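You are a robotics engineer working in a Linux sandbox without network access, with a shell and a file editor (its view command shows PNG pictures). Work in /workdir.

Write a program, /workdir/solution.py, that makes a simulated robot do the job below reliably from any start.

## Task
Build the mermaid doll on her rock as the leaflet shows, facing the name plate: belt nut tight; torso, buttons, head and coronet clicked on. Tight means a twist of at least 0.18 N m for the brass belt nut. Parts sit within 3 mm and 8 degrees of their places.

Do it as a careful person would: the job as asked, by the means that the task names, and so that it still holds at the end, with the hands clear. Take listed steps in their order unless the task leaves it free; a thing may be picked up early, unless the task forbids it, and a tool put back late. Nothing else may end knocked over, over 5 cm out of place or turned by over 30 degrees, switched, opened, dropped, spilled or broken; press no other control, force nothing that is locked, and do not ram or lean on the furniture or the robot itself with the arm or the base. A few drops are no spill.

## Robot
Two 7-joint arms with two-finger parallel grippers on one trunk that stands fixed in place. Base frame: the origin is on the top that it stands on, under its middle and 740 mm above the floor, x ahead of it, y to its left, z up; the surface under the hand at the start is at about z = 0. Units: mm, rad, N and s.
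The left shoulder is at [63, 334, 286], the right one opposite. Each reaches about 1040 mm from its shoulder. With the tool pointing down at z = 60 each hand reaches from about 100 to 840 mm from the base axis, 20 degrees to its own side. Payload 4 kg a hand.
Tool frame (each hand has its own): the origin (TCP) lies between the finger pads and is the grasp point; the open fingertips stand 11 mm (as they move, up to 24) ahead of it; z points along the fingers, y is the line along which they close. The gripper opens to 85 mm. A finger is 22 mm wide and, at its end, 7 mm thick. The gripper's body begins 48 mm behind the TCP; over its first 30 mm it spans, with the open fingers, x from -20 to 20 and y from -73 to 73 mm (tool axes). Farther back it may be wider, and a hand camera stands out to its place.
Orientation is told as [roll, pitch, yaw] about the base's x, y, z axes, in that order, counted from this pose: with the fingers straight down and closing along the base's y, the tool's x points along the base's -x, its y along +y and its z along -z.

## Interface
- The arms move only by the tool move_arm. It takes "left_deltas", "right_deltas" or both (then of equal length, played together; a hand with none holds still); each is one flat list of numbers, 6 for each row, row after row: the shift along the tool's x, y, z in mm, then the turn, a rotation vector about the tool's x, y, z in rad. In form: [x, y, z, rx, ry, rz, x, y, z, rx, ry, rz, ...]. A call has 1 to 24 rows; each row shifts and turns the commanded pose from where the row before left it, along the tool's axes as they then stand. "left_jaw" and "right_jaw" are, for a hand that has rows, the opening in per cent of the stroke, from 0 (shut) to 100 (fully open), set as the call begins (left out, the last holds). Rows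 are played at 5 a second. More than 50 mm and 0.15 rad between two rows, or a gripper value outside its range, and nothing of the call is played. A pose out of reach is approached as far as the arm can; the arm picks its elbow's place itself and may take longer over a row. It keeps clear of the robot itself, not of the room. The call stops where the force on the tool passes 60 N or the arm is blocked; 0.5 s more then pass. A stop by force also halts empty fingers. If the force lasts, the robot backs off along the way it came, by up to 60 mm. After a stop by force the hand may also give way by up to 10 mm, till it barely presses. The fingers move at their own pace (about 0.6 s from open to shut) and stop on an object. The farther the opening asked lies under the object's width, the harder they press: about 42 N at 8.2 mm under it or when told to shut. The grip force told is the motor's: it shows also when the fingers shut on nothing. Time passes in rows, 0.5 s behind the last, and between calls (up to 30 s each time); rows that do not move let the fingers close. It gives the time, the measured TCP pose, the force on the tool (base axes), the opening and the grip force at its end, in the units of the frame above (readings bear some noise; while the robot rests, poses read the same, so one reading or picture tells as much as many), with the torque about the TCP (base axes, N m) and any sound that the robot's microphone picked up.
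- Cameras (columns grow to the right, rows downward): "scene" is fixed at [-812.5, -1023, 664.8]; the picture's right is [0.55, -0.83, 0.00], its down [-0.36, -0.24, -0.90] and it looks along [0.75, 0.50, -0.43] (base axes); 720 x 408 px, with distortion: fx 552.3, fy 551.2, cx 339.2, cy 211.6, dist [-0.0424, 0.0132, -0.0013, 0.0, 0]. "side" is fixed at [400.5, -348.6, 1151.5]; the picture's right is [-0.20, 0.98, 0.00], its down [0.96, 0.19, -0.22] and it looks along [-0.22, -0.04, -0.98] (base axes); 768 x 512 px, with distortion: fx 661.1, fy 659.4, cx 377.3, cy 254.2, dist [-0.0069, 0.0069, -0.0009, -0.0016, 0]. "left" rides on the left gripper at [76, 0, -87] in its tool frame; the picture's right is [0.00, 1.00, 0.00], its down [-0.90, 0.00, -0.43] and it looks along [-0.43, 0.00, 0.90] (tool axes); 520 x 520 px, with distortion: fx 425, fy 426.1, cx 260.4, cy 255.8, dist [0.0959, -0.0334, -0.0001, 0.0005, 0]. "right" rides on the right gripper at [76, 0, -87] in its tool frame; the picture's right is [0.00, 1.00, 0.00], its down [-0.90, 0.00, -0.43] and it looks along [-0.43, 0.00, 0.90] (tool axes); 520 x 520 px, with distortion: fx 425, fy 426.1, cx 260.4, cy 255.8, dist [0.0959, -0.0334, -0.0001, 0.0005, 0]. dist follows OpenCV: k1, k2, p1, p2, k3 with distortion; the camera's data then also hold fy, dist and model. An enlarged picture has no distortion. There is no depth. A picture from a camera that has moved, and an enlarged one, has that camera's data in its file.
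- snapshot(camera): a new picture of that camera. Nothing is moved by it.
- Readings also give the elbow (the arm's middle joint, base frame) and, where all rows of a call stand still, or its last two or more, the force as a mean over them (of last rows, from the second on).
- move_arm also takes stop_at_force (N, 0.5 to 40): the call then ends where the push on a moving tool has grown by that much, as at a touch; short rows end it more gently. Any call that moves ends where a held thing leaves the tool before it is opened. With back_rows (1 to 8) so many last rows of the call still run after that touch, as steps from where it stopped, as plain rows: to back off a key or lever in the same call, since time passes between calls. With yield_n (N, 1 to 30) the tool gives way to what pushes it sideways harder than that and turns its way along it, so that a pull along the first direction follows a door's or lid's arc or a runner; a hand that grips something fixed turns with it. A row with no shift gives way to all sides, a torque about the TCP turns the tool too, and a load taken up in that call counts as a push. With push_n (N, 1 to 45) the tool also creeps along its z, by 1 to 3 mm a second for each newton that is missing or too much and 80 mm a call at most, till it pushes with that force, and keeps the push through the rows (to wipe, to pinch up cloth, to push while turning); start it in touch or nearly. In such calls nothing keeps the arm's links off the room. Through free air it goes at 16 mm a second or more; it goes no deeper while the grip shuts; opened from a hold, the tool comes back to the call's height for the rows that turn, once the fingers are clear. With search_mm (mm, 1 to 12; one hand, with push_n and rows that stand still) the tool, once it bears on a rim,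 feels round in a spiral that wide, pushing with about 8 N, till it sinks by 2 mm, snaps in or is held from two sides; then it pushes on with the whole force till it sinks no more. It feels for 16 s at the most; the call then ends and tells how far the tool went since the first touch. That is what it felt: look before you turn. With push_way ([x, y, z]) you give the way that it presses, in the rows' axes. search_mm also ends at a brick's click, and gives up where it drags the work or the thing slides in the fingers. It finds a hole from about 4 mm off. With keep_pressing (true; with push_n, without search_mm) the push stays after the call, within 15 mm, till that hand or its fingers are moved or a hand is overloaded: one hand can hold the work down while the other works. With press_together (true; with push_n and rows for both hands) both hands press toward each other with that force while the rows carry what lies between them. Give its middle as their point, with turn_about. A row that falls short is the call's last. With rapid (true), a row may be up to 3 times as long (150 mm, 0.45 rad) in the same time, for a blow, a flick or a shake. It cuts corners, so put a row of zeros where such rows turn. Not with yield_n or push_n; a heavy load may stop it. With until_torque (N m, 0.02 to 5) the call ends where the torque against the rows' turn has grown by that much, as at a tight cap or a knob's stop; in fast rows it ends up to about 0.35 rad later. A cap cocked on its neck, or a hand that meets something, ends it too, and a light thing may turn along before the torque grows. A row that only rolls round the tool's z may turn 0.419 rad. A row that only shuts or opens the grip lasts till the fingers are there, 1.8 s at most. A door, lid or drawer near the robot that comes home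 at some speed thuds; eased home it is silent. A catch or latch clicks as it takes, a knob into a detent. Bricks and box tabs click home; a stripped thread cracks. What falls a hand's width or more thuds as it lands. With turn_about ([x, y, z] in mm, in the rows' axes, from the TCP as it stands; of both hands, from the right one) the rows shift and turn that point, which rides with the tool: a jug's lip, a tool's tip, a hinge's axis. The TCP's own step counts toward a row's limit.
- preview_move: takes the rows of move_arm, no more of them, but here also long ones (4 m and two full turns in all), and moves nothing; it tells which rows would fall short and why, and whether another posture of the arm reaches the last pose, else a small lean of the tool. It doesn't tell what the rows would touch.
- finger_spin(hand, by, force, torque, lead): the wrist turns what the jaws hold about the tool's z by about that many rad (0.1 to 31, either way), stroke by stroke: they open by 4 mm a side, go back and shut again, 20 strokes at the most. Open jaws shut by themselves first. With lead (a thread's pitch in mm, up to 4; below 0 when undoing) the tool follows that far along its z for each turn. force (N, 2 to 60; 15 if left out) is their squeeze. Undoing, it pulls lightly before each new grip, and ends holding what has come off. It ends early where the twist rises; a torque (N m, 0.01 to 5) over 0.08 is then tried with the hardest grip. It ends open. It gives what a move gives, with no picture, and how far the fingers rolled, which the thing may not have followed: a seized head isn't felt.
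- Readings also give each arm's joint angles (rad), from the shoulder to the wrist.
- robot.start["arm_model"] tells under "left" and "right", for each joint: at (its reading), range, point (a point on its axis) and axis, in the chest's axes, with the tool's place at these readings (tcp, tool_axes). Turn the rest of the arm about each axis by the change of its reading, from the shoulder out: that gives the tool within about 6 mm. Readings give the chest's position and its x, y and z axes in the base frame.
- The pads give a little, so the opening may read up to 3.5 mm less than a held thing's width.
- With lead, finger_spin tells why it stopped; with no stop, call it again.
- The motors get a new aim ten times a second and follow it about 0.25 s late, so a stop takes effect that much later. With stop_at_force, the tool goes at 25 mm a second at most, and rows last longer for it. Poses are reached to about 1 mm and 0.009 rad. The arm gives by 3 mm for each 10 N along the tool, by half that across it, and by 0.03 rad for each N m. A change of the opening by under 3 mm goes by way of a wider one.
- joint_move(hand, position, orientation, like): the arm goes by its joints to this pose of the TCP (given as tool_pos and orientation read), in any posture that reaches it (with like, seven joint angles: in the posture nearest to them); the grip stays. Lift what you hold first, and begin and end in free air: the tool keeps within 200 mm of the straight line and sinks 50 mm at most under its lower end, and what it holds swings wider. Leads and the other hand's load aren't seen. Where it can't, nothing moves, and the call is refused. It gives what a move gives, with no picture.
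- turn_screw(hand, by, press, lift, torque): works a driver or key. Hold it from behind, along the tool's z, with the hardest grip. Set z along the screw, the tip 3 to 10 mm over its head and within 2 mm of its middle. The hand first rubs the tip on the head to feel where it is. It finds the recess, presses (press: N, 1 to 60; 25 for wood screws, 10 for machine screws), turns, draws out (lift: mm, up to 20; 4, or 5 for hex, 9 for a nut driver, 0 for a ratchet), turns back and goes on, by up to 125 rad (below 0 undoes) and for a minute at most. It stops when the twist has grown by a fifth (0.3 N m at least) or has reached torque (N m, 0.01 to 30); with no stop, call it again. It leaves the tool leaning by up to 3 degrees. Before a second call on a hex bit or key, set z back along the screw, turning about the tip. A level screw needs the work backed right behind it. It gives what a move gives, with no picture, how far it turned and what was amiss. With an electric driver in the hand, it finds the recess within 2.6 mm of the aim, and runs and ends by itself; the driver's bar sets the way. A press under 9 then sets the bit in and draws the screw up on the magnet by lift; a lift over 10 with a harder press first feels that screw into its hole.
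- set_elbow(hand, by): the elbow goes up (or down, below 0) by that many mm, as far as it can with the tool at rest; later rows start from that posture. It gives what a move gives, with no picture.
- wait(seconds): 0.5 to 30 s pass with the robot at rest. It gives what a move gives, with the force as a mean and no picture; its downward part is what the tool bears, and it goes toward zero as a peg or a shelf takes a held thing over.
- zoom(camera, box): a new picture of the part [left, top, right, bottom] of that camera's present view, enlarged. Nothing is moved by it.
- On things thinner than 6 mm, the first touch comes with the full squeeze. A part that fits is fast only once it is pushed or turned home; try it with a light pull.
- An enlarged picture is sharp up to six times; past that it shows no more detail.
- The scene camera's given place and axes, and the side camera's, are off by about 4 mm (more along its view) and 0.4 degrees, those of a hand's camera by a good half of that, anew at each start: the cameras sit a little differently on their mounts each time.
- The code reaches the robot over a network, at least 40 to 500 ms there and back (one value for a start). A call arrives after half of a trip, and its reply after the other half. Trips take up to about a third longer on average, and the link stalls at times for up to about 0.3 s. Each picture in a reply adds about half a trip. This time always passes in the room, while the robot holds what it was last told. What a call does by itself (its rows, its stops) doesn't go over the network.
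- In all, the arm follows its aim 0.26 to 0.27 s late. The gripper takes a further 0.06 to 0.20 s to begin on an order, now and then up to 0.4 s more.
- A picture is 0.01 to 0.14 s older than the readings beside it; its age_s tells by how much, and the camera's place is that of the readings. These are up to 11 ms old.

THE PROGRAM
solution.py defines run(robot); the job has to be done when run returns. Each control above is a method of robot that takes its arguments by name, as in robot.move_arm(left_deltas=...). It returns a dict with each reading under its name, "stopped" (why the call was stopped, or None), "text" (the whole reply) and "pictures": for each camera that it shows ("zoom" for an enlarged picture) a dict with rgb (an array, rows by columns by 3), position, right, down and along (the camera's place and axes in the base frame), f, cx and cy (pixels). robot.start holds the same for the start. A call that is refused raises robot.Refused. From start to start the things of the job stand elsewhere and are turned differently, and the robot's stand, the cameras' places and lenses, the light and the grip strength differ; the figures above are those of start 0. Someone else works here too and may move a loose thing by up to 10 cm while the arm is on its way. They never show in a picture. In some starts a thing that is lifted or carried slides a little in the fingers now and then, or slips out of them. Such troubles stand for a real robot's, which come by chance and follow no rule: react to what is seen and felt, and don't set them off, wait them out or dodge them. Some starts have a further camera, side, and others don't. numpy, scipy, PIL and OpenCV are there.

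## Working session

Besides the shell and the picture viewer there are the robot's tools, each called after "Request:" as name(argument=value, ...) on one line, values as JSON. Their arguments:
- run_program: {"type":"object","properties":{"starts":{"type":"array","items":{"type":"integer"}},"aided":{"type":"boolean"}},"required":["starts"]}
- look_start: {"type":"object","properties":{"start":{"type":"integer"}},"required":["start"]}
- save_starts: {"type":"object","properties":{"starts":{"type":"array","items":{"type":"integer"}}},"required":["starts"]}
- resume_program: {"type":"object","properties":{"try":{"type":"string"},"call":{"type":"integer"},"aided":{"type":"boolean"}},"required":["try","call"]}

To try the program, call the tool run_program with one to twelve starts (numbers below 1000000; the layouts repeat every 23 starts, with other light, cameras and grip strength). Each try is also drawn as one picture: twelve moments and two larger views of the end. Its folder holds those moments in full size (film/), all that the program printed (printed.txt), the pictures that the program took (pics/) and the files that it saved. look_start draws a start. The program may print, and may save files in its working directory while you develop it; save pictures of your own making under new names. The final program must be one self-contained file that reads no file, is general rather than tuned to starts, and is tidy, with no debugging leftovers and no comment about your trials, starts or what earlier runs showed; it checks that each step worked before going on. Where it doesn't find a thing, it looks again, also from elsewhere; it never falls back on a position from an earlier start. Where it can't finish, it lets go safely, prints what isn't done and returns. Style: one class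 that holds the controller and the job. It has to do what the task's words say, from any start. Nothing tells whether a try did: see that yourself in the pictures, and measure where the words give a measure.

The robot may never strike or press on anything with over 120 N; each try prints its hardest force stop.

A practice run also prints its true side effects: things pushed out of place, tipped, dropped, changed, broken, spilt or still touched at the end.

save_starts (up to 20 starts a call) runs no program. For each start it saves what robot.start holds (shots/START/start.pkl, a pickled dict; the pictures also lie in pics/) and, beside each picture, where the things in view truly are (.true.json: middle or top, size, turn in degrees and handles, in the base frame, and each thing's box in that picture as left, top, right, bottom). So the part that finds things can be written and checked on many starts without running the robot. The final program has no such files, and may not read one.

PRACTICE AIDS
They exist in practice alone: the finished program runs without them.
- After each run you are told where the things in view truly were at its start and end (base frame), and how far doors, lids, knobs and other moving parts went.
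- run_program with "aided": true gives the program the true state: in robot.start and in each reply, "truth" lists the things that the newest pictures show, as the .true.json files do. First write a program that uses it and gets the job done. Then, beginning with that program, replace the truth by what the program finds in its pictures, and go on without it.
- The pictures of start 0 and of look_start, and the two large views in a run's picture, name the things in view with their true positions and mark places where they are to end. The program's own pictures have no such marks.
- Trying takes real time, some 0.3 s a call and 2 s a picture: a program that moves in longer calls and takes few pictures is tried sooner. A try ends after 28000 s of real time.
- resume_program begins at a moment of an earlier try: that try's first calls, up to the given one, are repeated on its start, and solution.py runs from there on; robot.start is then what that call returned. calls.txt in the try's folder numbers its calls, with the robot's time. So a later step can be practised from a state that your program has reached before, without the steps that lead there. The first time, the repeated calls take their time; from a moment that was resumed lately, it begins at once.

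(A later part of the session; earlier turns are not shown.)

```bash
cd /workdir; cat src/60_find.py src/25_look.py
```

```text
    # ------------------------------------------------------------------ finding things

    def turns(self, name, step):
        period = PARTS[name].period if name in PARTS else 180 if name == "boulder" else 360
        return range(0, period or 1, step)

    def rests(self, name):
        """The poses in which a part can lie on a level surface."""
        centre, period = self.weight_centre(name), 0 if name == "head" else PARTS[name].period
        points = np.vstack([piece["points"] for piece in self.shapes[name] if piece["colour"] not in FACE])
        hull = ConvexHull(points - centre)
        rim, found = hull.points[hull.vertices], [] if name in HANGING else [np.eye(4)]
        rocking = np.array([self.frame(yaw=turn, pitch=5)[:3, 2] for turn in range(0, 360, 45)])
        for *down, offset in sorted(hull.equations.tolist(), key=lambda plane: -plane[3]):
            spin = 90 - np.degrees(np.arctan2(down[1], down[0]))
            lie = self.frame(roll=-np.degrees(np.arccos(np.clip(-down[2], -1, 1)))) @ self.frame(yaw=spin)
            if (self.carry(lie, rim) @ rocking.T).min(0).max() < offset + 0.12:
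                lie = lie @ self.frame(yaw=self.wrap(spin, period or 1e-3) - spin)
                if all(max((other @ turn)[2, :3] @ lie[2, :3] for turn in self.spins(name)) < 0.9 for other in found):
                    found.append(self.shifted(lie, -self.carry(lie, centre) - UP * offset))
        return found

    def guesses(self, name, point, rest):
        """A thing at a point, lying in one way, at each turn."""
        turns = self.turns(name, 12) if abs(rest[2, 2]) > 0.99 else range(0, 360, 12)
        return [self.frame(*point, turn) @ rest for turn in turns]

    def level(self, point):
        """The height of the rock's top, the tray or the table under a point."""
        rock, tray = (np.abs(self.carry(np.linalg.inv(self.poses[name]), point)[:2] - middle) / size
                      if name in self.poses else np.full(2, np.inf)
                      for name, middle, size in (("rock", 0, (101, 77)), ("tray", -5, (103, 123))))
        return 28.0 if np.hypot(*rock) < 1 else 8.0 if tray.max() < 1 else 0.0

    def along_sight(self, view, point, rise):
        """The shift by which a point gets higher and yet stays where it is in a view."""
        way = view["pose"][:3, 3] - point
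        return way * rise / way[2]

    def spot(self, view, name, rests=None):
        """Guesses, the best first, of where a thing stands, or lies in one of these ways, in a picture from above."""
        under = self.on_level(view, view["centre"] - [0, 30], 0)
        guesses = [guess for rest in rests or [np.eye(4)] for guess in self.guesses(name, under, rest)]
        known, found = self.company(view, *(("rock", "tray") if rests else ())), []
        for match in self.matches(view, self.shapes[name], guesses, np.inf, 10 if rests else 5, (), 20 * bool(rests)):
            place = self.middle(name, match.pose)
            pixels = self.project(view, self.carry(match.pose, self.clouds[name][::7]))
            shown = ((pixels > 0) & (pixels < PICTURE)).all(1) & (self.first_hits(view, pixels, view["hand"])[1] < 0)
            taken = self.first_hits(view, self.project(view, place[None]), known)[1][0] >= 0
            far = self.room is not None and np.linalg.norm(place - self.room[:3, 3]) > 560
            if match.score > 0.15 and shown.mean() > 0.8 and self.room_gap(place[None]) > -20 and not (taken or far):
                found.append(match.pose)
        return found[:3]

    def faced(self, view, pose, span, otherwise):
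        """A head's pose, turned on its axis by up to span so that its face lies where it is seen, if it is seen."""
        face, skull = ([piece for piece in self.shapes["head"] if (piece["colour"] in FACE) == kind]
                       for kind in (True, False))
        others = self.company(view, "head") + [(skull, pose)]
        match = self.best(self.fit([view], face, pose @ self.frame(yaw=turn), (0.2, 0.2, 0.2, 0, 0, 8), 2, others)
                          for turn in range(-span, span + 1, 12))
        turn = self.yaw_of(np.linalg.inv(pose) @ match.pose)
        return pose @ self.frame(yaw=turn) if match.score > SEEN else otherwise

    def examine(self, hand, name, guess, doubt, turns):
        """Measure a thing that is within doubt (mm) of a guess, turned by about one of the turns."""
        view = self.close_up(hand, self.carry(guess, self.clouds[name]), doubt + 5)
        shape, others = self.shapes[name], self.company(view, name)
        starts = [match.pose for match in self.matches(view, shape, [self.turned(guess, turn) for turn in turns],
                                                       doubt, 3, others)] if doubt > 4 else []
        lean = 3 if guess[2, 3] > 50 or self.lean_of(guess) > 1 else 0
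        spread = (3, 3, 0.2 * lean, lean, lean, 6 if len(self.turns(name, 1)) > 1 or self.is_tipped(guess) else 0)
        reach = max(3, np.ptp(self.clouds[name], axis=0).max() / 20)
        near, *rest = (self.fit([view], shape, start, spread, reach, others, self.frame(*self.middle(name, start)))
                       for start in [guess] + starts)
        match = self.best([near] + [other for other in rest if other.score > near.score + 0.03])
        if name == "head" and name in self.missing and doubt > 4 and not self.is_tipped(guess):
            match = match._replace(pose=self.faced(view, match.pose, 180, self.turned(match.pose, 140)))
        return match, view

    def fit_lying(self, views, name, start, others):
        """Fit a part that may lie in any way; where it would be mostly hidden, or was missed before, it counts less."""
        match = self.fit(views, self.shapes[name], start, (4, 4, 4 if views[1:] else 1, 7, 7, 7), 3 + len(views[1:]),
                         others, self.frame(*self.middle(name, start)))
        points = self.carry(match.pose, self.clouds[name][::5])
        depths = self.first_hits(views[0], self.project(views[0], points), others)[0]
        shown = (depths > self.carry(views[0]["inverse"], points)[:, 2] - 3).mean()
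        missed = sum(np.linalg.norm(points.mean(0) - place) < 20 for place in self.blanks)
        return match._replace(score=match.score * min(shown / 0.6, 1) - 0.05 * missed)

    def tipped_further(self, name, pose, lean):
        """A part's pose, tipped about its middle by so much toward each side."""
        middle = self.frame(*self.carry(pose, self.clouds[name].mean(0)))
        count = int(np.ceil((22 if name == "head" else 16) * np.sin(np.radians(lean))))
        axes = [self.frame(yaw=360 * k / count)[:3, 0] @ (pose[:3, :3].T if name == "head" else np.eye(3))
                for k in range(count)]
        return [middle @ self.twist(np.r_[0, 0, 0, np.radians(lean) * axis]) @ np.linalg.inv(middle) @ pose
                for axis in axes]

    def recognise_lying(self, hand, view, name):
        """Find a part that may have fallen, from above and then from the side as well."""
        rests, found = self.rests(name), []
        for guess in self.spot(view, name, rests):
            point = self.middle(name, guess)
            level = next(level for level in (28, 8, 0)
                         if level <= self.level(point + self.along_sight(view, point, level)))
            shift = self.along_sight(view, point, level)
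            top = self.close_up(hand, self.carry(guess, self.clouds[name]) + shift, 20)
            others = self.company(top)
            for rest in rests:
                starts = self.guesses(name, np.r_[(point + shift)[:2], level], rest)
                found += [(self.fit_lying([top], name, start.pose, others), top)
                          for start in self.matches(top, self.shapes[name], starts, 25, 2, others)]
        found.sort(key=lambda each: -each[0].score)
        if not found or found[0][0].score < 0.8 * SEEN:
            return
        first, top = found[0]
        hand = self.go_and_see(hand, self.middle(name, first.pose), 230, (15, 0, 28, -12), name)
        views = [top, self.close_up(hand, self.carry(first.pose, self.clouds[name]), 20)]
        others = self.company(views[1])
        starts = [self.shifted(match.pose, self.along_sight(top, self.middle(name, match.pose), rise))
                  for match in [match for match, seen in found if seen is top][:6] for rise in (0, 9)]
        match = self.best(self.fit_lying(views, name, start, others) for start in starts)
        leaning = self.best(self.fit_lying(views, name, start, others)
                            for lean in range(16, 180 if name == "head" else 40, 16)
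                            for start in self.tipped_further(name, match.pose, lean))
        match = leaning if leaning.score > match.score + 0.02 else match
        if match.score > SEEN:
            pose = match.pose
            if name == "necklace" and pose[2, 2] < 0:
                pose = pose @ self.frame(z=self.clouds[name][:, 2].max(), roll=180)
            level = self.level(pose[:3, 3])
            stands = not self.is_tipped(pose) and abs(pose[2, 3] - level) < 4
            self.poses[name] = self.frame(*pose[:2, 3], level, self.yaw_of(pose)) if stands else pose

    def recognise_rock(self, hand, view):
        """Find the rock by its outline, and tell its front from its back by the pins and what stands on it."""
        before = self.missing.get("rock", np.eye(4))
        doll = {name: self.missing[name] for name in self.mounted}
        shape = self.merged(before, dict(doll, rock=before))
        for guess in self.spot(view, "boulder"):
            rough, close = self.examine(hand, "boulder", guess, 20, (-8, -4, 0, 4, 8))
            match = self.best(self.fit([close], shape, self.turned(rough.pose, back + turn), (3, 3, 0, 0, 0, 3), 5,
                                       self.company(close)) for back in (0, 180) for turn in (-5, 0, 5))
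            if match.score > SEEN:
                self.poses["rock"] = match.pose
                self.poses.update({name: match.pose @ np.linalg.inv(before) @ pose for name, pose in doll.items()})
                return

    def recognise_tray(self, hand, view):
        """Find the tray by its outline and what is still on it, and with it those parts."""
        names = [name for name in ON_TRAY if name not in self.taken]
        layout = {name: self.frame(*ON_TRAY[name]) for name in names}
        shape = self.merged(np.eye(4), dict(layout, tray=np.eye(4)))
        middle = self.frame(*self.middle("tray", np.eye(4))[:2])
        for guess in self.spot(view, "tray"):
            rough, close = self.examine(hand, "tray", guess, 20, (-8, -4, 0, 4, 8))
            starts = [rough.pose @ middle @ self.frame(yaw=turn) @ np.linalg.inv(middle) for turn in (0, 90, 180, 270)]
            match = self.best(self.fit([close], shape, start, (3, 3, 0, 0, 0, 2), 6) for start in starts)
            if match.score > 0.6 * SEEN:
                self.poses["tray"] = match.pose
                if np.linalg.norm(match.pose - self.missing.get("tray", 0)) > 5:
                    self.poses.update({name: match.pose @ pose for name, pose in layout.items()})
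                return

    def recognise(self, hand, view, name):
        if name == "rock":
            return self.recognise_rock(hand, view)
        if name == "tray":
            return self.recognise_tray(hand, view)
        if name in HANGING and "tray" in self.poses:
            guesses, turns = [self.poses["tray"] @ self.frame(*ON_TRAY[name])], (0, -12, 12)
        else:
            guesses, turns = [] if name in self.missing else self.spot(view, name), self.turns(name, 12)
        for guess in guesses:
            match, _ = self.examine(hand, name, guess, 16, turns)
            if match.score > SEEN:
                self.poses[name] = match.pose
                return
        if name in self.missing:
            self.recognise_lying(hand, view, name)

    def stations(self, names):
        """Places to look down on: where these things were last seen, round the rock, and along the table."""
        for name in names:
            if name in self.missing and name not in self.poses:
                yield self.missing[name][:2, 3], 420
        if self.room is not None:
            for across, back in ((-260, 0), (210, 0), (-280, 140), (-280, -130), (-120, -160), (120, -160), (280, 80)):
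                yield self.carry(self.room, [across, back, 0])[:2], 520
        for x, y in itertools.product((280, 400, 160), (20, -350, 350, -700, 700)):
            yield (x, y), 520

    def search(self, *names):
        """Look down from one place after another until all these things are found."""
        for place, distance in self.stations(names):
            point = np.r_[place, 0]
            hand = min(HANDS, key=lambda hand: np.linalg.norm(point - SHOULDER[hand]) + 200 * (hand != self.hand))
            try:
                self.go_and_see(hand, point, distance, (-25, -10))
            except Setback:
                continue
            view = self.snapshot(self.hand)
            for name in names:
                if name not in self.poses:
                    self.recognise(self.hand, view, name)
            if all(name in self.poses for name in names):
                return
        raise Setback("not found: %s" % ", ".join(name for name in names if name not in self.poses))

    def lose(self, *names):
        self.missing.update({name: self.poses.pop(name) for name in names if name in self.poses})
        if "rock" not in names:
            self.mounted = [name for name in self.mounted if name not in names]

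    def calibrate(self, hand):
        """Find how a camera sits on its mount from four views of the rock, or of parts within the hand's reach."""
        for name in [name for name in ("rock", *PARTS) if name in self.poses]:
            point = self.middle(name, self.poses[name])
            stands = [pose for cost, _, pose in self.viewpoints(hand, point, 320, (0, -25)) if cost < 3]
            rolls = np.array([self.posture(hand, pose)[6] for pose in stands])
            if len(stands) > 12 and np.ptp(rolls) > 3.5:
                break
        else:
            return
        pose, views = self.poses[name], []
        group = {name: pose} if name == "rock" else {
            other: at for other, at in self.poses.items() if other in PARTS and np.linalg.norm(at - pose) < 150}
        shape = self.merged(pose, group)
        self.use(hand)
        for roll in np.linspace(rolls.min(), rolls.max(), 4):
            self.travel(hand, stands[np.abs(rolls - roll).argmin()], STROKE)
            views.append(self.close_up(hand, self.carry(pose, np.vstack([piece["points"] for piece in shape])), 12))
        mount = self.mount[hand]
        for reach, turns in ((14, (0,)), (5, (-5, 0, 5, 175, 180, 185) if name == "rock" else (0,)), (2, (0,))):
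            match = self.best(self.fit(views, shape, self.turned(pose, turn), (4, 4, 0, 0, 0, 3), reach,
                                       camera=(3, 3, 3, 0.2, 0.2, 0.2)) for turn in turns)
            pose, mount = match.pose, mount @ match.mount
            views = [dict(view, pose=view["pose"] @ match.mount) for view in views]
        if match.score < SEEN:
            self.lose(*group)
            raise Setback("the %s camera could not be calibrated" % hand)
        self.mount[hand] = mount
        if name == "rock":
            self.poses[name] = pose

    def survey(self):
        """Find the rock, the tray and the loose parts, and calibrate both cameras."""
        if "rock" not in self.poses:
            self.search("rock")
        first = self.hand
        self.calibrate(first)
        self.room = self.poses["rock"]
        self.search("tray", *(name for name in PARTS if name not in ON_TRAY))
        self.calibrate("right" if first == "left" else "left")
    # ------------------------------------------------------------------ pictures

    def table_colour(self, rgb):
        """The commonest colour of a picture that shows mostly table."""
        pixels = cv2.resize(rgb, None, fx=0.25, fy=0.25, interpolation=cv2.INTER_AREA).reshape(-1, 3).astype(float)
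        pixels = pixels[pixels.sum(1) > 0.6 * np.percentile(pixels.sum(1), 70)]
        chroma = self.chroma(pixels)
        middle = np.median(chroma, axis=0)
        for radius in (0.04, 0.025, 0.015, 0.015):
            distance = np.linalg.norm(chroma - middle, axis=1)
            near = distance <= max(radius, np.percentile(distance, 10))
            middle = chroma[near].mean(0)
        return np.median(pixels[near], axis=0)

    def make_view(self, hand, picture):
        """A hand's picture without distortion and with the table's colour as grey, its camera and the fingers in it."""
        rgb, centre = picture["rgb"], np.array([picture["cx"], picture["cy"]])
        if "dist" in picture:
            given = np.array([[picture["f"], 0, centre[0]], [0, picture["fy"], centre[1]], [0, 0, 1]])
            plain = np.array([[picture["f"], 0, centre[0]], [0, picture["f"], centre[1]], [0, 0, 1]])
            grid = cv2.initUndistortRectifyMap(given, np.array(picture["dist"], float), None, plain,
                                               rgb.shape[1::-1], cv2.CV_32FC1)
            rgb = cv2.remap(rgb, *grid, cv2.INTER_CUBIC, borderMode=cv2.BORDER_REPLICATE)
        if hand not in self.white:
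            self.white[hand] = self.table_colour(rgb)
        axes = Rotation.from_matrix(np.c_[picture["right"], picture["down"], picture["along"]])
        pose = self.twist(np.r_[picture["position"], axes.as_rotvec()])
        tool = pose @ np.linalg.inv(CAMERA)
        fingers = self.shape([("hand", "box", *box * [1, 1, side, side, 1, 1])
                              for box in self.hand_boxes(self.opening(hand))[:4] for side in (1, -1)])
        pose = pose @ self.mount[hand]
        return dict(rgb=(rgb / self.white[hand]).astype(np.float32), f=picture["f"], centre=centre, pose=pose,
                    inverse=np.linalg.inv(pose), tool=tool, side=hand, hand=[(fingers, tool)], blurred={})

    def snapshot(self, hand):
        return self.make_view(hand, self.call("snapshot", camera=hand)["pictures"][hand])

    def close_up(self, hand, points, margin):
        """An enlarged picture of these points with a margin (mm) round them."""
        lens = self.robot.start["pictures"][hand]
        seen = self.carry(np.linalg.inv(self.tool(hand) @ CAMERA @ self.mount[hand]), points)
        depth = np.maximum(seen[:, 2:], 60)
        flat = seen[:, :2] / depth
        flat *= 1 + lens["dist"][0] * np.minimum((flat ** 2).sum(1, keepdims=True), 0.5)
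        pixels, rim = flat * lens["f"] + [lens["cx"], lens["cy"]], margin * lens["f"] / depth
        low, high = np.clip([(pixels - rim).min(0), (pixels + rim).max(0)], 0, PICTURE)
        half = np.clip((high - low).max() / 2, PICTURE / 12, PICTURE / 2 - 1)
        middle = np.clip((low + high) / 2, half + 0.5, PICTURE - half - 0.5)
        box = np.r_[middle - half, middle + half].tolist()
        return self.make_view(hand, self.call("zoom", camera=hand, box=box)["pictures"]["zoom"])

    def viewpoints(self, hand, point, distance, tilts):
        """Free poses of a hand that show a point from this distance: what each costs, its tilt and the pose."""
        points, found = self.obstacles(), []
        for tilt, heading in itertools.product(tilts, range(0, 360, 20)):
            pose = self.frame(yaw=heading, pitch=-tilt) @ POINTING_DOWN
            pose = self.shifted(pose, point - self.carry(pose @ CAMERA, [0, -0.08 * distance, distance]))
            if self.gap(hand, pose, STROKE, points, 1) > 20 and not self.failures(hand, pose):
                found.append((self.strain(hand, pose), tilt, pose))
        return found

    def is_hidden(self, point, eye, without):
        """Whether a known thing lies between an eye and a point."""
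        way, points = (eye - point) / np.linalg.norm(eye - point), self.obstacles(without) - point
        along = points @ way
        return ((along > 20) & (np.linalg.norm(points - along[:, None] * way, axis=1) < 12)).any()

    def go_and_see(self, first, point, distance, tilts, name=None):
        """Bring this hand, or else the other, to the handiest pose that shows a point, past all but a named part."""
        for hand in [first] if self.load[first] else sorted(HANDS, key=lambda hand: hand != first):
            now, found = np.linalg.inv(self.aim[hand]), []
            for k, (cost, tilt, pose) in enumerate(self.viewpoints(hand, point, distance, tilts)):
                cost += 0.2 * abs(tilt - tilts[0]) + 3 * np.linalg.norm(self.untwist(now @ pose)[3:])
                found.append((cost + 15 * bool(name and self.is_hidden(point, (pose @ CAMERA)[:3, 3], name)), k, pose))
            if found:
                self.use(hand)
                self.travel(hand, min(found)[2], None if self.load[hand] else STROKE)
                return hand
        raise Setback("there is no view of that place")

    def company(self, view, *without):
        """The shapes and poses of the known things in a view."""
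        poses, load, found = dict(self.poses), self.load[view["side"]], []
        if load:
            poses[load.name] = view["tool"] @ load.pose
        for name, pose in poses.items():
            pixels = self.project(view, self.carry(pose, self.clouds[name]))
            if name not in without and (pixels.max(0) > -20).all() and (pixels.min(0) < PICTURE + 20).all():
                found.append((self.shapes[name], pose))
        return found

    def middle(self, name, pose):
        return self.carry(pose, (self.clouds[name].min(0) + self.clouds[name].max(0)) / 2)

    def turned(self, pose, turn):
        """A pose turned about the vertical through its origin."""
        return self.shifted(self.frame(yaw=turn) @ self.shifted(pose, -pose[:3, 3]), pose[:3, 3])

    def upright(self, pose):
        return self.frame(*pose[:3, 3], self.yaw_of(pose))

    def is_tipped(self, pose):
        return self.lean_of(pose) > TIPPED

    @staticmethod
    def best(matches):
        return max(matches, key=lambda match: match.score)
```

```bash
cd /workdir; cat src/30_room.py src/40_moves.py
```

```text
    # ------------------------------------------------------------------ the arm's reach and the room it needs

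    def posture(self, hand, pose, spare=0):
        """Joint angles (radians) with the elbow up, or None where the pose is out of reach; spare keeps a reserve."""
        reach = pose[:3, 3] - WRIST * pose[:3, 2] - SHOULDER[hand]
        length, out = np.linalg.norm(reach), np.hypot(*reach[:2])
        if not 248 + 16 * spare < length < 728 - 12 * spare or out < 105 + 15 * spare:
            return None
        bend = np.arccos((length ** 2 - UPPER_ARM ** 2 - FOREARM ** 2) / (2 * UPPER_ARM * FOREARM))
        swing = np.arctan2(reach[1], reach[0])
        lift = np.arctan2(out, reach[2]) - np.arctan2(FOREARM * np.sin(bend), UPPER_ARM + FOREARM * np.cos(bend))
        rest = self.frame(yaw=np.degrees(swing), pitch=np.degrees(lift + bend))[:3, :3].T @ pose[:3, :3] * [-1, -1, 1]
        if abs(rest[1, 2]) < 0.03:
            wrist = 0.0, np.arctan2(rest[0, 2], rest[2, 2]), np.arctan2(-rest[1, 0], rest[1, 1])
        else:
            wrist = -np.arctan2(rest[1, 2], rest[0, 2]), np.arccos(rest[2, 2]), -np.arctan2(rest[2, 1], -rest[2, 0])
        if (np.abs([swing, *wrist]) > np.array([2.7, 2.1, 2.03, 3.0]) - 0.08 * spare).any():
            return None
        angles = np.array([swing, lift, 0, bend, *wrist])
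        return angles * ([-1, 1, -1, 1, -1, 1, -1] if hand == "left" else 1)

    def chain(self, hand, angles):
        """The elbow's place and the tool's pose at these joint angles."""
        q = np.degrees(angles) * ([-1, 1, -1, 1, -1, 1, -1] if hand == "left" else 1)
        elbow = self.frame(*SHOULDER[hand], q[0], q[1]) @ self.frame(0, 0, UPPER_ARM, -q[2], q[3])
        return elbow[:3, 3], elbow @ self.frame(0, 0, FOREARM, -q[4], q[5]) @ self.frame(0, 0, WRIST, 180 - q[6])

    @staticmethod
    def fingertip(opening):
        """How far the fingertips stand ahead of the TCP."""
        return np.sqrt(57.15 ** 2 - (opening / 2 - 5.5) ** 2) - 32.55

    def hand_boxes(self, opening):
        """The +y half of the hand as boxes in the tool's frame: pad, finger, links, palm, plug, camera."""
        tip, half = self.fingertip(opening), opening / 2
        return np.array([
            [-11, 11, half, half + 7, tip - 38, tip], [-9, 9, half + 7, half + 14, tip - 38, tip - 5],
            [-19, 19, half + 1, half + 33, tip - 56, tip - 37], [-20, 20, 0.6 * half + 2, half + 40, -60, tip - 56],
            [-20, 20, 0, 30, -95, -48], [-20, 20, 0, 73, -95, -60], [-56, -37, 0, 18, -120, -81],
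            [63, 96, 0, 14, -117, -81], [36, 70, 0, 5, -126, -100], [30, 78, 0, 45, -160, -135]])

    def hand_gap(self, pose, opening, points):
        """The least distance of points from the hand and the wrist."""
        local = (points - pose[:3, 3]) @ pose[:3, :3]
        out = np.hypot(local[:, 0], local[:, 1])
        near = (out < 130) & (local[:, 2] < 55)
        local, out = local[near], out[near]
        if not len(local):
            return 30.0
        local[:, 1] = np.abs(local[:, 1])
        boxes = self.hand_boxes(opening)
        beyond = np.maximum(boxes[:, ::2] - local[:, None], local[:, None] - boxes[:, 1::2])
        gap = (np.linalg.norm(np.maximum(beyond, 0), axis=-1) + np.minimum(beyond.max(-1), 0)).min()
        for radius, first, last in ((38, -200, -92), (55, -370, -200)):
            along = np.maximum(np.maximum(first - local[:, 2], local[:, 2] - last), 0)
            gap = min(gap, np.hypot(np.maximum(out - radius, 0), along).min())
        return min(gap, 30.0)

    def hand_corners(self, pose, opening):
        half = np.vstack([list(itertools.product(*box.reshape(3, 2))) for box in self.hand_boxes(opening)])
        wrist = [(x, y, z) for x in (-45, 45) for y in (-45, 45) for z in (-200, -280, -360)]
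        return self.carry(pose, np.vstack([half, half * [1, -1, 1], wrist]))

    def obstacles(self, *without):
        """Points on the known things that aren't in a hand; a lost doll counts where it was last seen."""
        poses = {name: self.missing[name] for name in ("rock", *self.mounted) if name in self.missing}
        poses.update(self.poses)
        return np.vstack([np.zeros((0, 3))]
                         + [self.carry(pose, self.clouds[name]) for name, pose in poses.items() if name not in without])

    def room_gap(self, corners):
        """The least distance from the robot's columns, the leaflets and wall behind the rock, and the other kit."""
        radius = np.interp(corners[:, 2], [40, 130, 200, 400, 1400], [47, 51, 62, 62, -938])
        gaps = [np.hypot(*(corners[:, :2] - shoulder[:2]).T) - radius for shoulder in SHOULDER.values()]
        gaps.append(np.hypot(*corners[:, :2].T) - 72 + np.clip(corners[:, 2] - 150, 0, 25))
        if self.room is not None:
            across, back, height = self.carry(np.linalg.inv(self.room), corners).T
            for foot, aside in ((212, np.abs(across) - 225), (160, across + 470)):
                gaps.append(np.maximum.reduce([0.87 * (foot + 0.56 * height - back), height - 275, aside]))
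            gaps += [np.maximum(across + 415, height - 35), 398 - back]
        return min(gap.min() for gap in gaps)

    def gap(self, hand, pose, opening, points, spare=0):
        """The free room round a hand; there is none where the arm can't hold that pose."""
        angles = self.posture(hand, pose, spare)
        if angles is None:
            return -np.inf
        corners = self.hand_corners(pose, opening)
        lowest = corners[:, 2].min() + 0.5
        if lowest < 0:
            return -np.inf
        wrist = self.carry(pose, [0, 0, -WRIST])
        forearm, high = self.chain(hand, angles)[0] - wrist, points[points[:, 2] > wrist[2] - 80] - wrist
        off = high - np.clip(high @ forearm / FOREARM ** 2, 0, 1)[:, None] * forearm
        return min(self.room_gap(corners) - 5 * spare, self.hand_gap(pose, opening, points[points[:, 2] > lowest]),
                   np.linalg.norm(off, axis=1).min(initial=np.inf) - 55)

    # ------------------------------------------------------------------ moving

    def call(self, control, **arguments):
        reply = getattr(self.robot, control)(**arguments)
        self.readings.update(reply)
        self.clicked |= any(sound in str(reply.get("heard")) for sound in ("snap", "click"))
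        self.slipped |= "left the tool" in (reply.get("stopped") or "")
        return reply

    def tool(self, hand):
        turn = Rotation.from_euler("xyz", self.readings[hand + "_orientation"]).as_rotvec()
        return self.twist(np.r_[self.readings[hand + "_tool_pos"], turn]) @ POINTING_DOWN

    def opening(self, hand):
        return float(np.clip(self.readings[hand + "_opening"], 0, STROKE))

    def has_slipped(self, hand):
        return bool(self.load[hand]) and (self.slipped or self.opening(hand) < self.load[hand].width - 5)

    def force(self, hand):
        return np.array(self.readings[hand + "_wrist_force"], float)

    def line(self, start, goal, step, turn=0.14):
        """Evenly spaced poses from start to goal, both included."""
        spin = self.untwist(np.linalg.inv(start) @ goal)[3:]
        shift = goal[:3, 3] - start[:3, 3]
        count = max(1, int(np.ceil(max(np.linalg.norm(shift) / step, np.linalg.norm(spin) / turn))))
        return [self.shifted(start @ self.twist(np.r_[0, 0, 0, spin * share]), shift * share)
                for share in np.linspace(0, 1, count + 1)]

    def move(self, hand, *goals, step=45.0, opening=None, rest=0, **options):
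        """Go along straight lines through the goals, in rows of one length or one for each goal."""
        poses = [self.aim[hand]]
        for goal, length in zip(goals, np.broadcast_to(step, len(goals))):
            poses += self.line(poses[-1], goal, length)[1:]
        rows = [self.untwist(np.linalg.inv(a) @ b) for a, b in zip(poses, poses[1:])] + [np.zeros(6)] * rest
        if opening is not None:
            options[hand + "_jaw"] = float(np.clip(100 * opening / STROKE, 0, 100))
        while True:
            reply = self.call("move_arm", **{hand + "_deltas": np.ravel(rows[:24]).tolist()}, **options)
            rows = rows[24:]
            if reply["stopped"] or not rows:
                break
        self.aim[hand] = self.tool(hand) if reply["stopped"] else poses[-1]
        return reply

    def jaws(self, hand, opening):
        self.move(hand, opening=opening, rest=1)

    def rise(self, hand, by, **options):
        return self.move(hand, self.shifted(self.aim[hand], UP * by), **options)

    def is_free(self, hand, poses, opening, points, margin=12.0):
        """Whether the hand and its load keep clear of everything at these poses."""
        for pose in poses:
            if self.gap(hand, pose, opening, points) < margin:
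                return False
            if self.load[hand]:
                load = self.carry(pose @ self.load[hand].pose, self.clouds[self.load[hand].name])
                inside = ((points > load.min(0) - margin) & (points < load.max(0) + margin)).all(1)
                if inside.any() or load[:, 2].min() < min(margin, 12):
                    return False
        angles = np.array([self.posture(hand, pose) for pose in poses])
        return len(poses) < 2 or np.abs(np.diff(angles, axis=0)).max() < 1.0

    def is_upright(self, hand):
        """Whether the arm stands near the elbow-up posture that the plans count on."""
        angles = self.posture(hand, self.tool(hand))
        now = np.array(self.readings[hand + "_joint angles"])
        return angles is not None and np.abs(angles - now).max() < 0.6

    def above(self, hand, pose, height, opening, points):
        """Free ways from a pose up to the travelling height, where the tool leans little; the straightest first."""
        rise, lean = UP * max(height - pose[2, 3], 0), self.lean_of(pose @ POINTING_DOWN)
        axis = np.cross(pose[:3, 2], -UP) / max(np.sin(np.radians(lean)), 1e-6)
        asides = [length * self.frame(yaw=heading)[:3, 0]
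                  for length in (0, 70, 150, 260) for heading in range(0, 360 if length else 1, 45)]
        for aside, left in itertools.product(asides, (min(lean, 35), 0)[:1 + (lean > 10)]):
            top = self.shifted(pose, rise + aside)
            top[:3, :3] = Rotation.from_rotvec(axis * np.radians(lean - left)).as_matrix() @ pose[:3, :3]
            if not self.is_free(hand, [top], opening, points, 8):
                continue
            for first in (0.5, 0.25, 0.8, 0.1, 0) if aside.any() or left < lean else (0,):
                way = [self.shifted(pose, rise * first), top]
                steps = self.line(pose, way[0], 12)[1:] + self.line(*way, 12, 0.06)[1:]
                if self.is_free(hand, steps, opening, points, 2):
                    yield way[0 if first else 1:]
                    break

    def folded(self, hand, heading):
        """The tool's pose with the arm folded up high and swung round to this heading."""
        return self.frame(*SHOULDER[hand][:2], 430, heading) @ self.frame(270, yaw=180) @ POINTING_DOWN

    def swings(self, hand, first, last, opening):
        """Poses by way of which the joints take a hand from one pose to another, clear of the room, or None."""
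        folds = [self.folded(hand, np.degrees(self.posture(hand, pose)[0]) * (-1 if hand == "left" else 1))
                 for pose in (first, last)]
        for between in ([], folds[:1], folds[1:], folds):
            ends, way = [self.posture(hand, pose) for pose in (first, *between, last)], []
            for start, end in zip(ends, ends[1:]):
                poses = np.array([self.chain(hand, angles)[1] for angles in np.linspace(start, end, 13)])
                if any(self.room_gap(self.hand_corners(pose, opening)) < 6 for pose in poses[1:]):
                    break
                bulge = np.linalg.norm((poses - np.linspace(poses[0], poses[-1], 13))[:, :3, 3], axis=1).max()
                way += [poses[-1]] if bulge < 180 else [poses[6], poses[-1]]
            else:
                return way[:-1] + [last]
        return None

    def route(self, hand, goal, opening, points):
        """The way up from where the hand is, the swings of the arm that follow, and the way down to a goal."""
        start, load = self.aim[hand], self.load[hand]
        hang = max(self.carry(load.pose, self.clouds[load.name])[:, 2].max() + 10, 30) if load else 30
        height = max(points[:, 2].max(initial=0) + hang + 65, 380 if self.room is None else 290)
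        for level in (height, height + 70):
            rises = list(itertools.islice(self.above(hand, start, level, self.opening(hand), points), 3))
            for fall in itertools.islice(self.above(hand, goal, level, opening, points), 6):
                if not rises:
                    return [self.shifted(start, UP * max(level - start[2, 3], 0))], fall[-1:], fall[::-1]
                for rise in rises:
                    swings = self.swings(hand, rise[-1], fall[-1], opening)
                    if swings:
                        return rise, swings, fall[::-1]
        self.failed.append((hand, goal))
        raise Setback("there is no free way for the %s hand" % hand)

    def straight_way(self, hand, goal, opening, points):
        """Goals that lead straight to a pose or over what lies between, if that keeps the arm in its posture."""
        start, last, wide = self.aim[hand], self.posture(hand, goal), max(opening, self.opening(hand))
        if not self.is_upright(hand) or last is None:
            return None
        change = np.abs(last - self.readings[hand + "_joint angles"])
        if change[0] > 0.9 or np.linalg.norm(self.untwist(np.linalg.inv(start) @ goal)[3:]) > 1.9:
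            return None
        openings = [wide] if self.load[hand] else [wide, wide / 2, 0]
        if all(self.is_free(hand, self.line(start, goal, 15)[1:], each, points, 15) for each in openings):
            return [goal]
        for height in max(start[2, 3], goal[2, 3]) + np.arange(0, 200, 45):
            first, second = (self.shifted(end, UP * (height - end[2, 3])) for end in (start, goal))
            if (all(self.is_free(hand, self.line(first, second, 20), each, points, 25) for each in openings)
                    and self.is_free(hand, self.line(start, first, 12)[1:], self.opening(hand), points, 2)
                    and self.is_free(hand, self.line(second, goal, 12), opening, points, 2)):
                return [first, second, goal]
        return None

    def swing(self, hand, goal):
        """Go by the joints to a pose, or else to one above it; returns whether the robot found a way."""
        for pose in (self.shifted(goal, UP * height) for height in (0, 80, 160)):
            angles = self.posture(hand, pose)
            if angles is None:
                continue
            orientation = Rotation.from_matrix((pose @ POINTING_DOWN)[:3, :3]).as_euler("xyz")
            try:
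                self.check(self.call("joint_move", hand=hand, position=pose[:3, 3].tolist(),
                                     orientation=orientation.tolist(), like=angles.tolist()))
            except self.robot.Refused:
                continue
            self.aim[hand] = pose
            return True
        return False

    def travel(self, hand, goal, opening=None):
        """Take a hand through free air: along straight lines if it can, else by its joints, high over everything."""
        points, last = self.obstacles(), self.opening(hand) if opening is None else opening
        way, changes = self.straight_way(hand, goal, last, points), abs(last - self.opening(hand)) > 3
        if way is None:
            rise, swings, fall = self.route(hand, goal, last, points)
            if np.linalg.norm(rise[-1] - self.aim[hand]) > 0.1:
                self.check(self.move(hand, *rise))
            if changes:
                self.jaws(hand, opening)
            if not [self.swing(hand, pose) for pose in swings][-1]:
                self.failed.append((hand, goal))
                raise Setback("the %s arm finds no way there" % hand)
            way = fall + [goal]
        elif len(way) > 1 and changes:
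            self.check(self.move(hand, way.pop(0)))
            self.jaws(hand, opening)
        self.arrive(hand, goal, self.move(hand, *way, opening=opening, rest=2))

    def check(self, reply):
        if reply["stopped"]:
            raise Setback("a move was stopped: %s" % reply["stopped"])

    def arrive(self, hand, goal, reply):
        """Make sure that a hand has got to its goal."""
        self.check(reply)
        for _ in range(2):
            miss = self.untwist(np.linalg.inv(self.tool(hand)) @ goal)
            if np.linalg.norm(miss[:3]) < 6 and np.linalg.norm(miss[3:]) < 0.04:
                return
            self.aim[hand] = self.tool(hand)
            self.check(self.move(hand, goal, step=5, stop_at_force=10, rest=2))
        self.aim[hand] = self.tool(hand)
        self.failed.append((hand, goal))
        raise Setback("the %s hand fell short" % hand)

    def park(self, hand):
        """Fold an arm away on its own side."""
        goal = self.folded(hand, 105 if hand == "left" else -105)
        if np.linalg.norm(self.tool(hand)[:3, 3] - goal[:3, 3]) > 30:
            self.travel(hand, goal, None if self.load[hand] else STROKE)

    def use(self, hand):
        self.park("right" if hand == "left" else "left")
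        self.hand = hand
```

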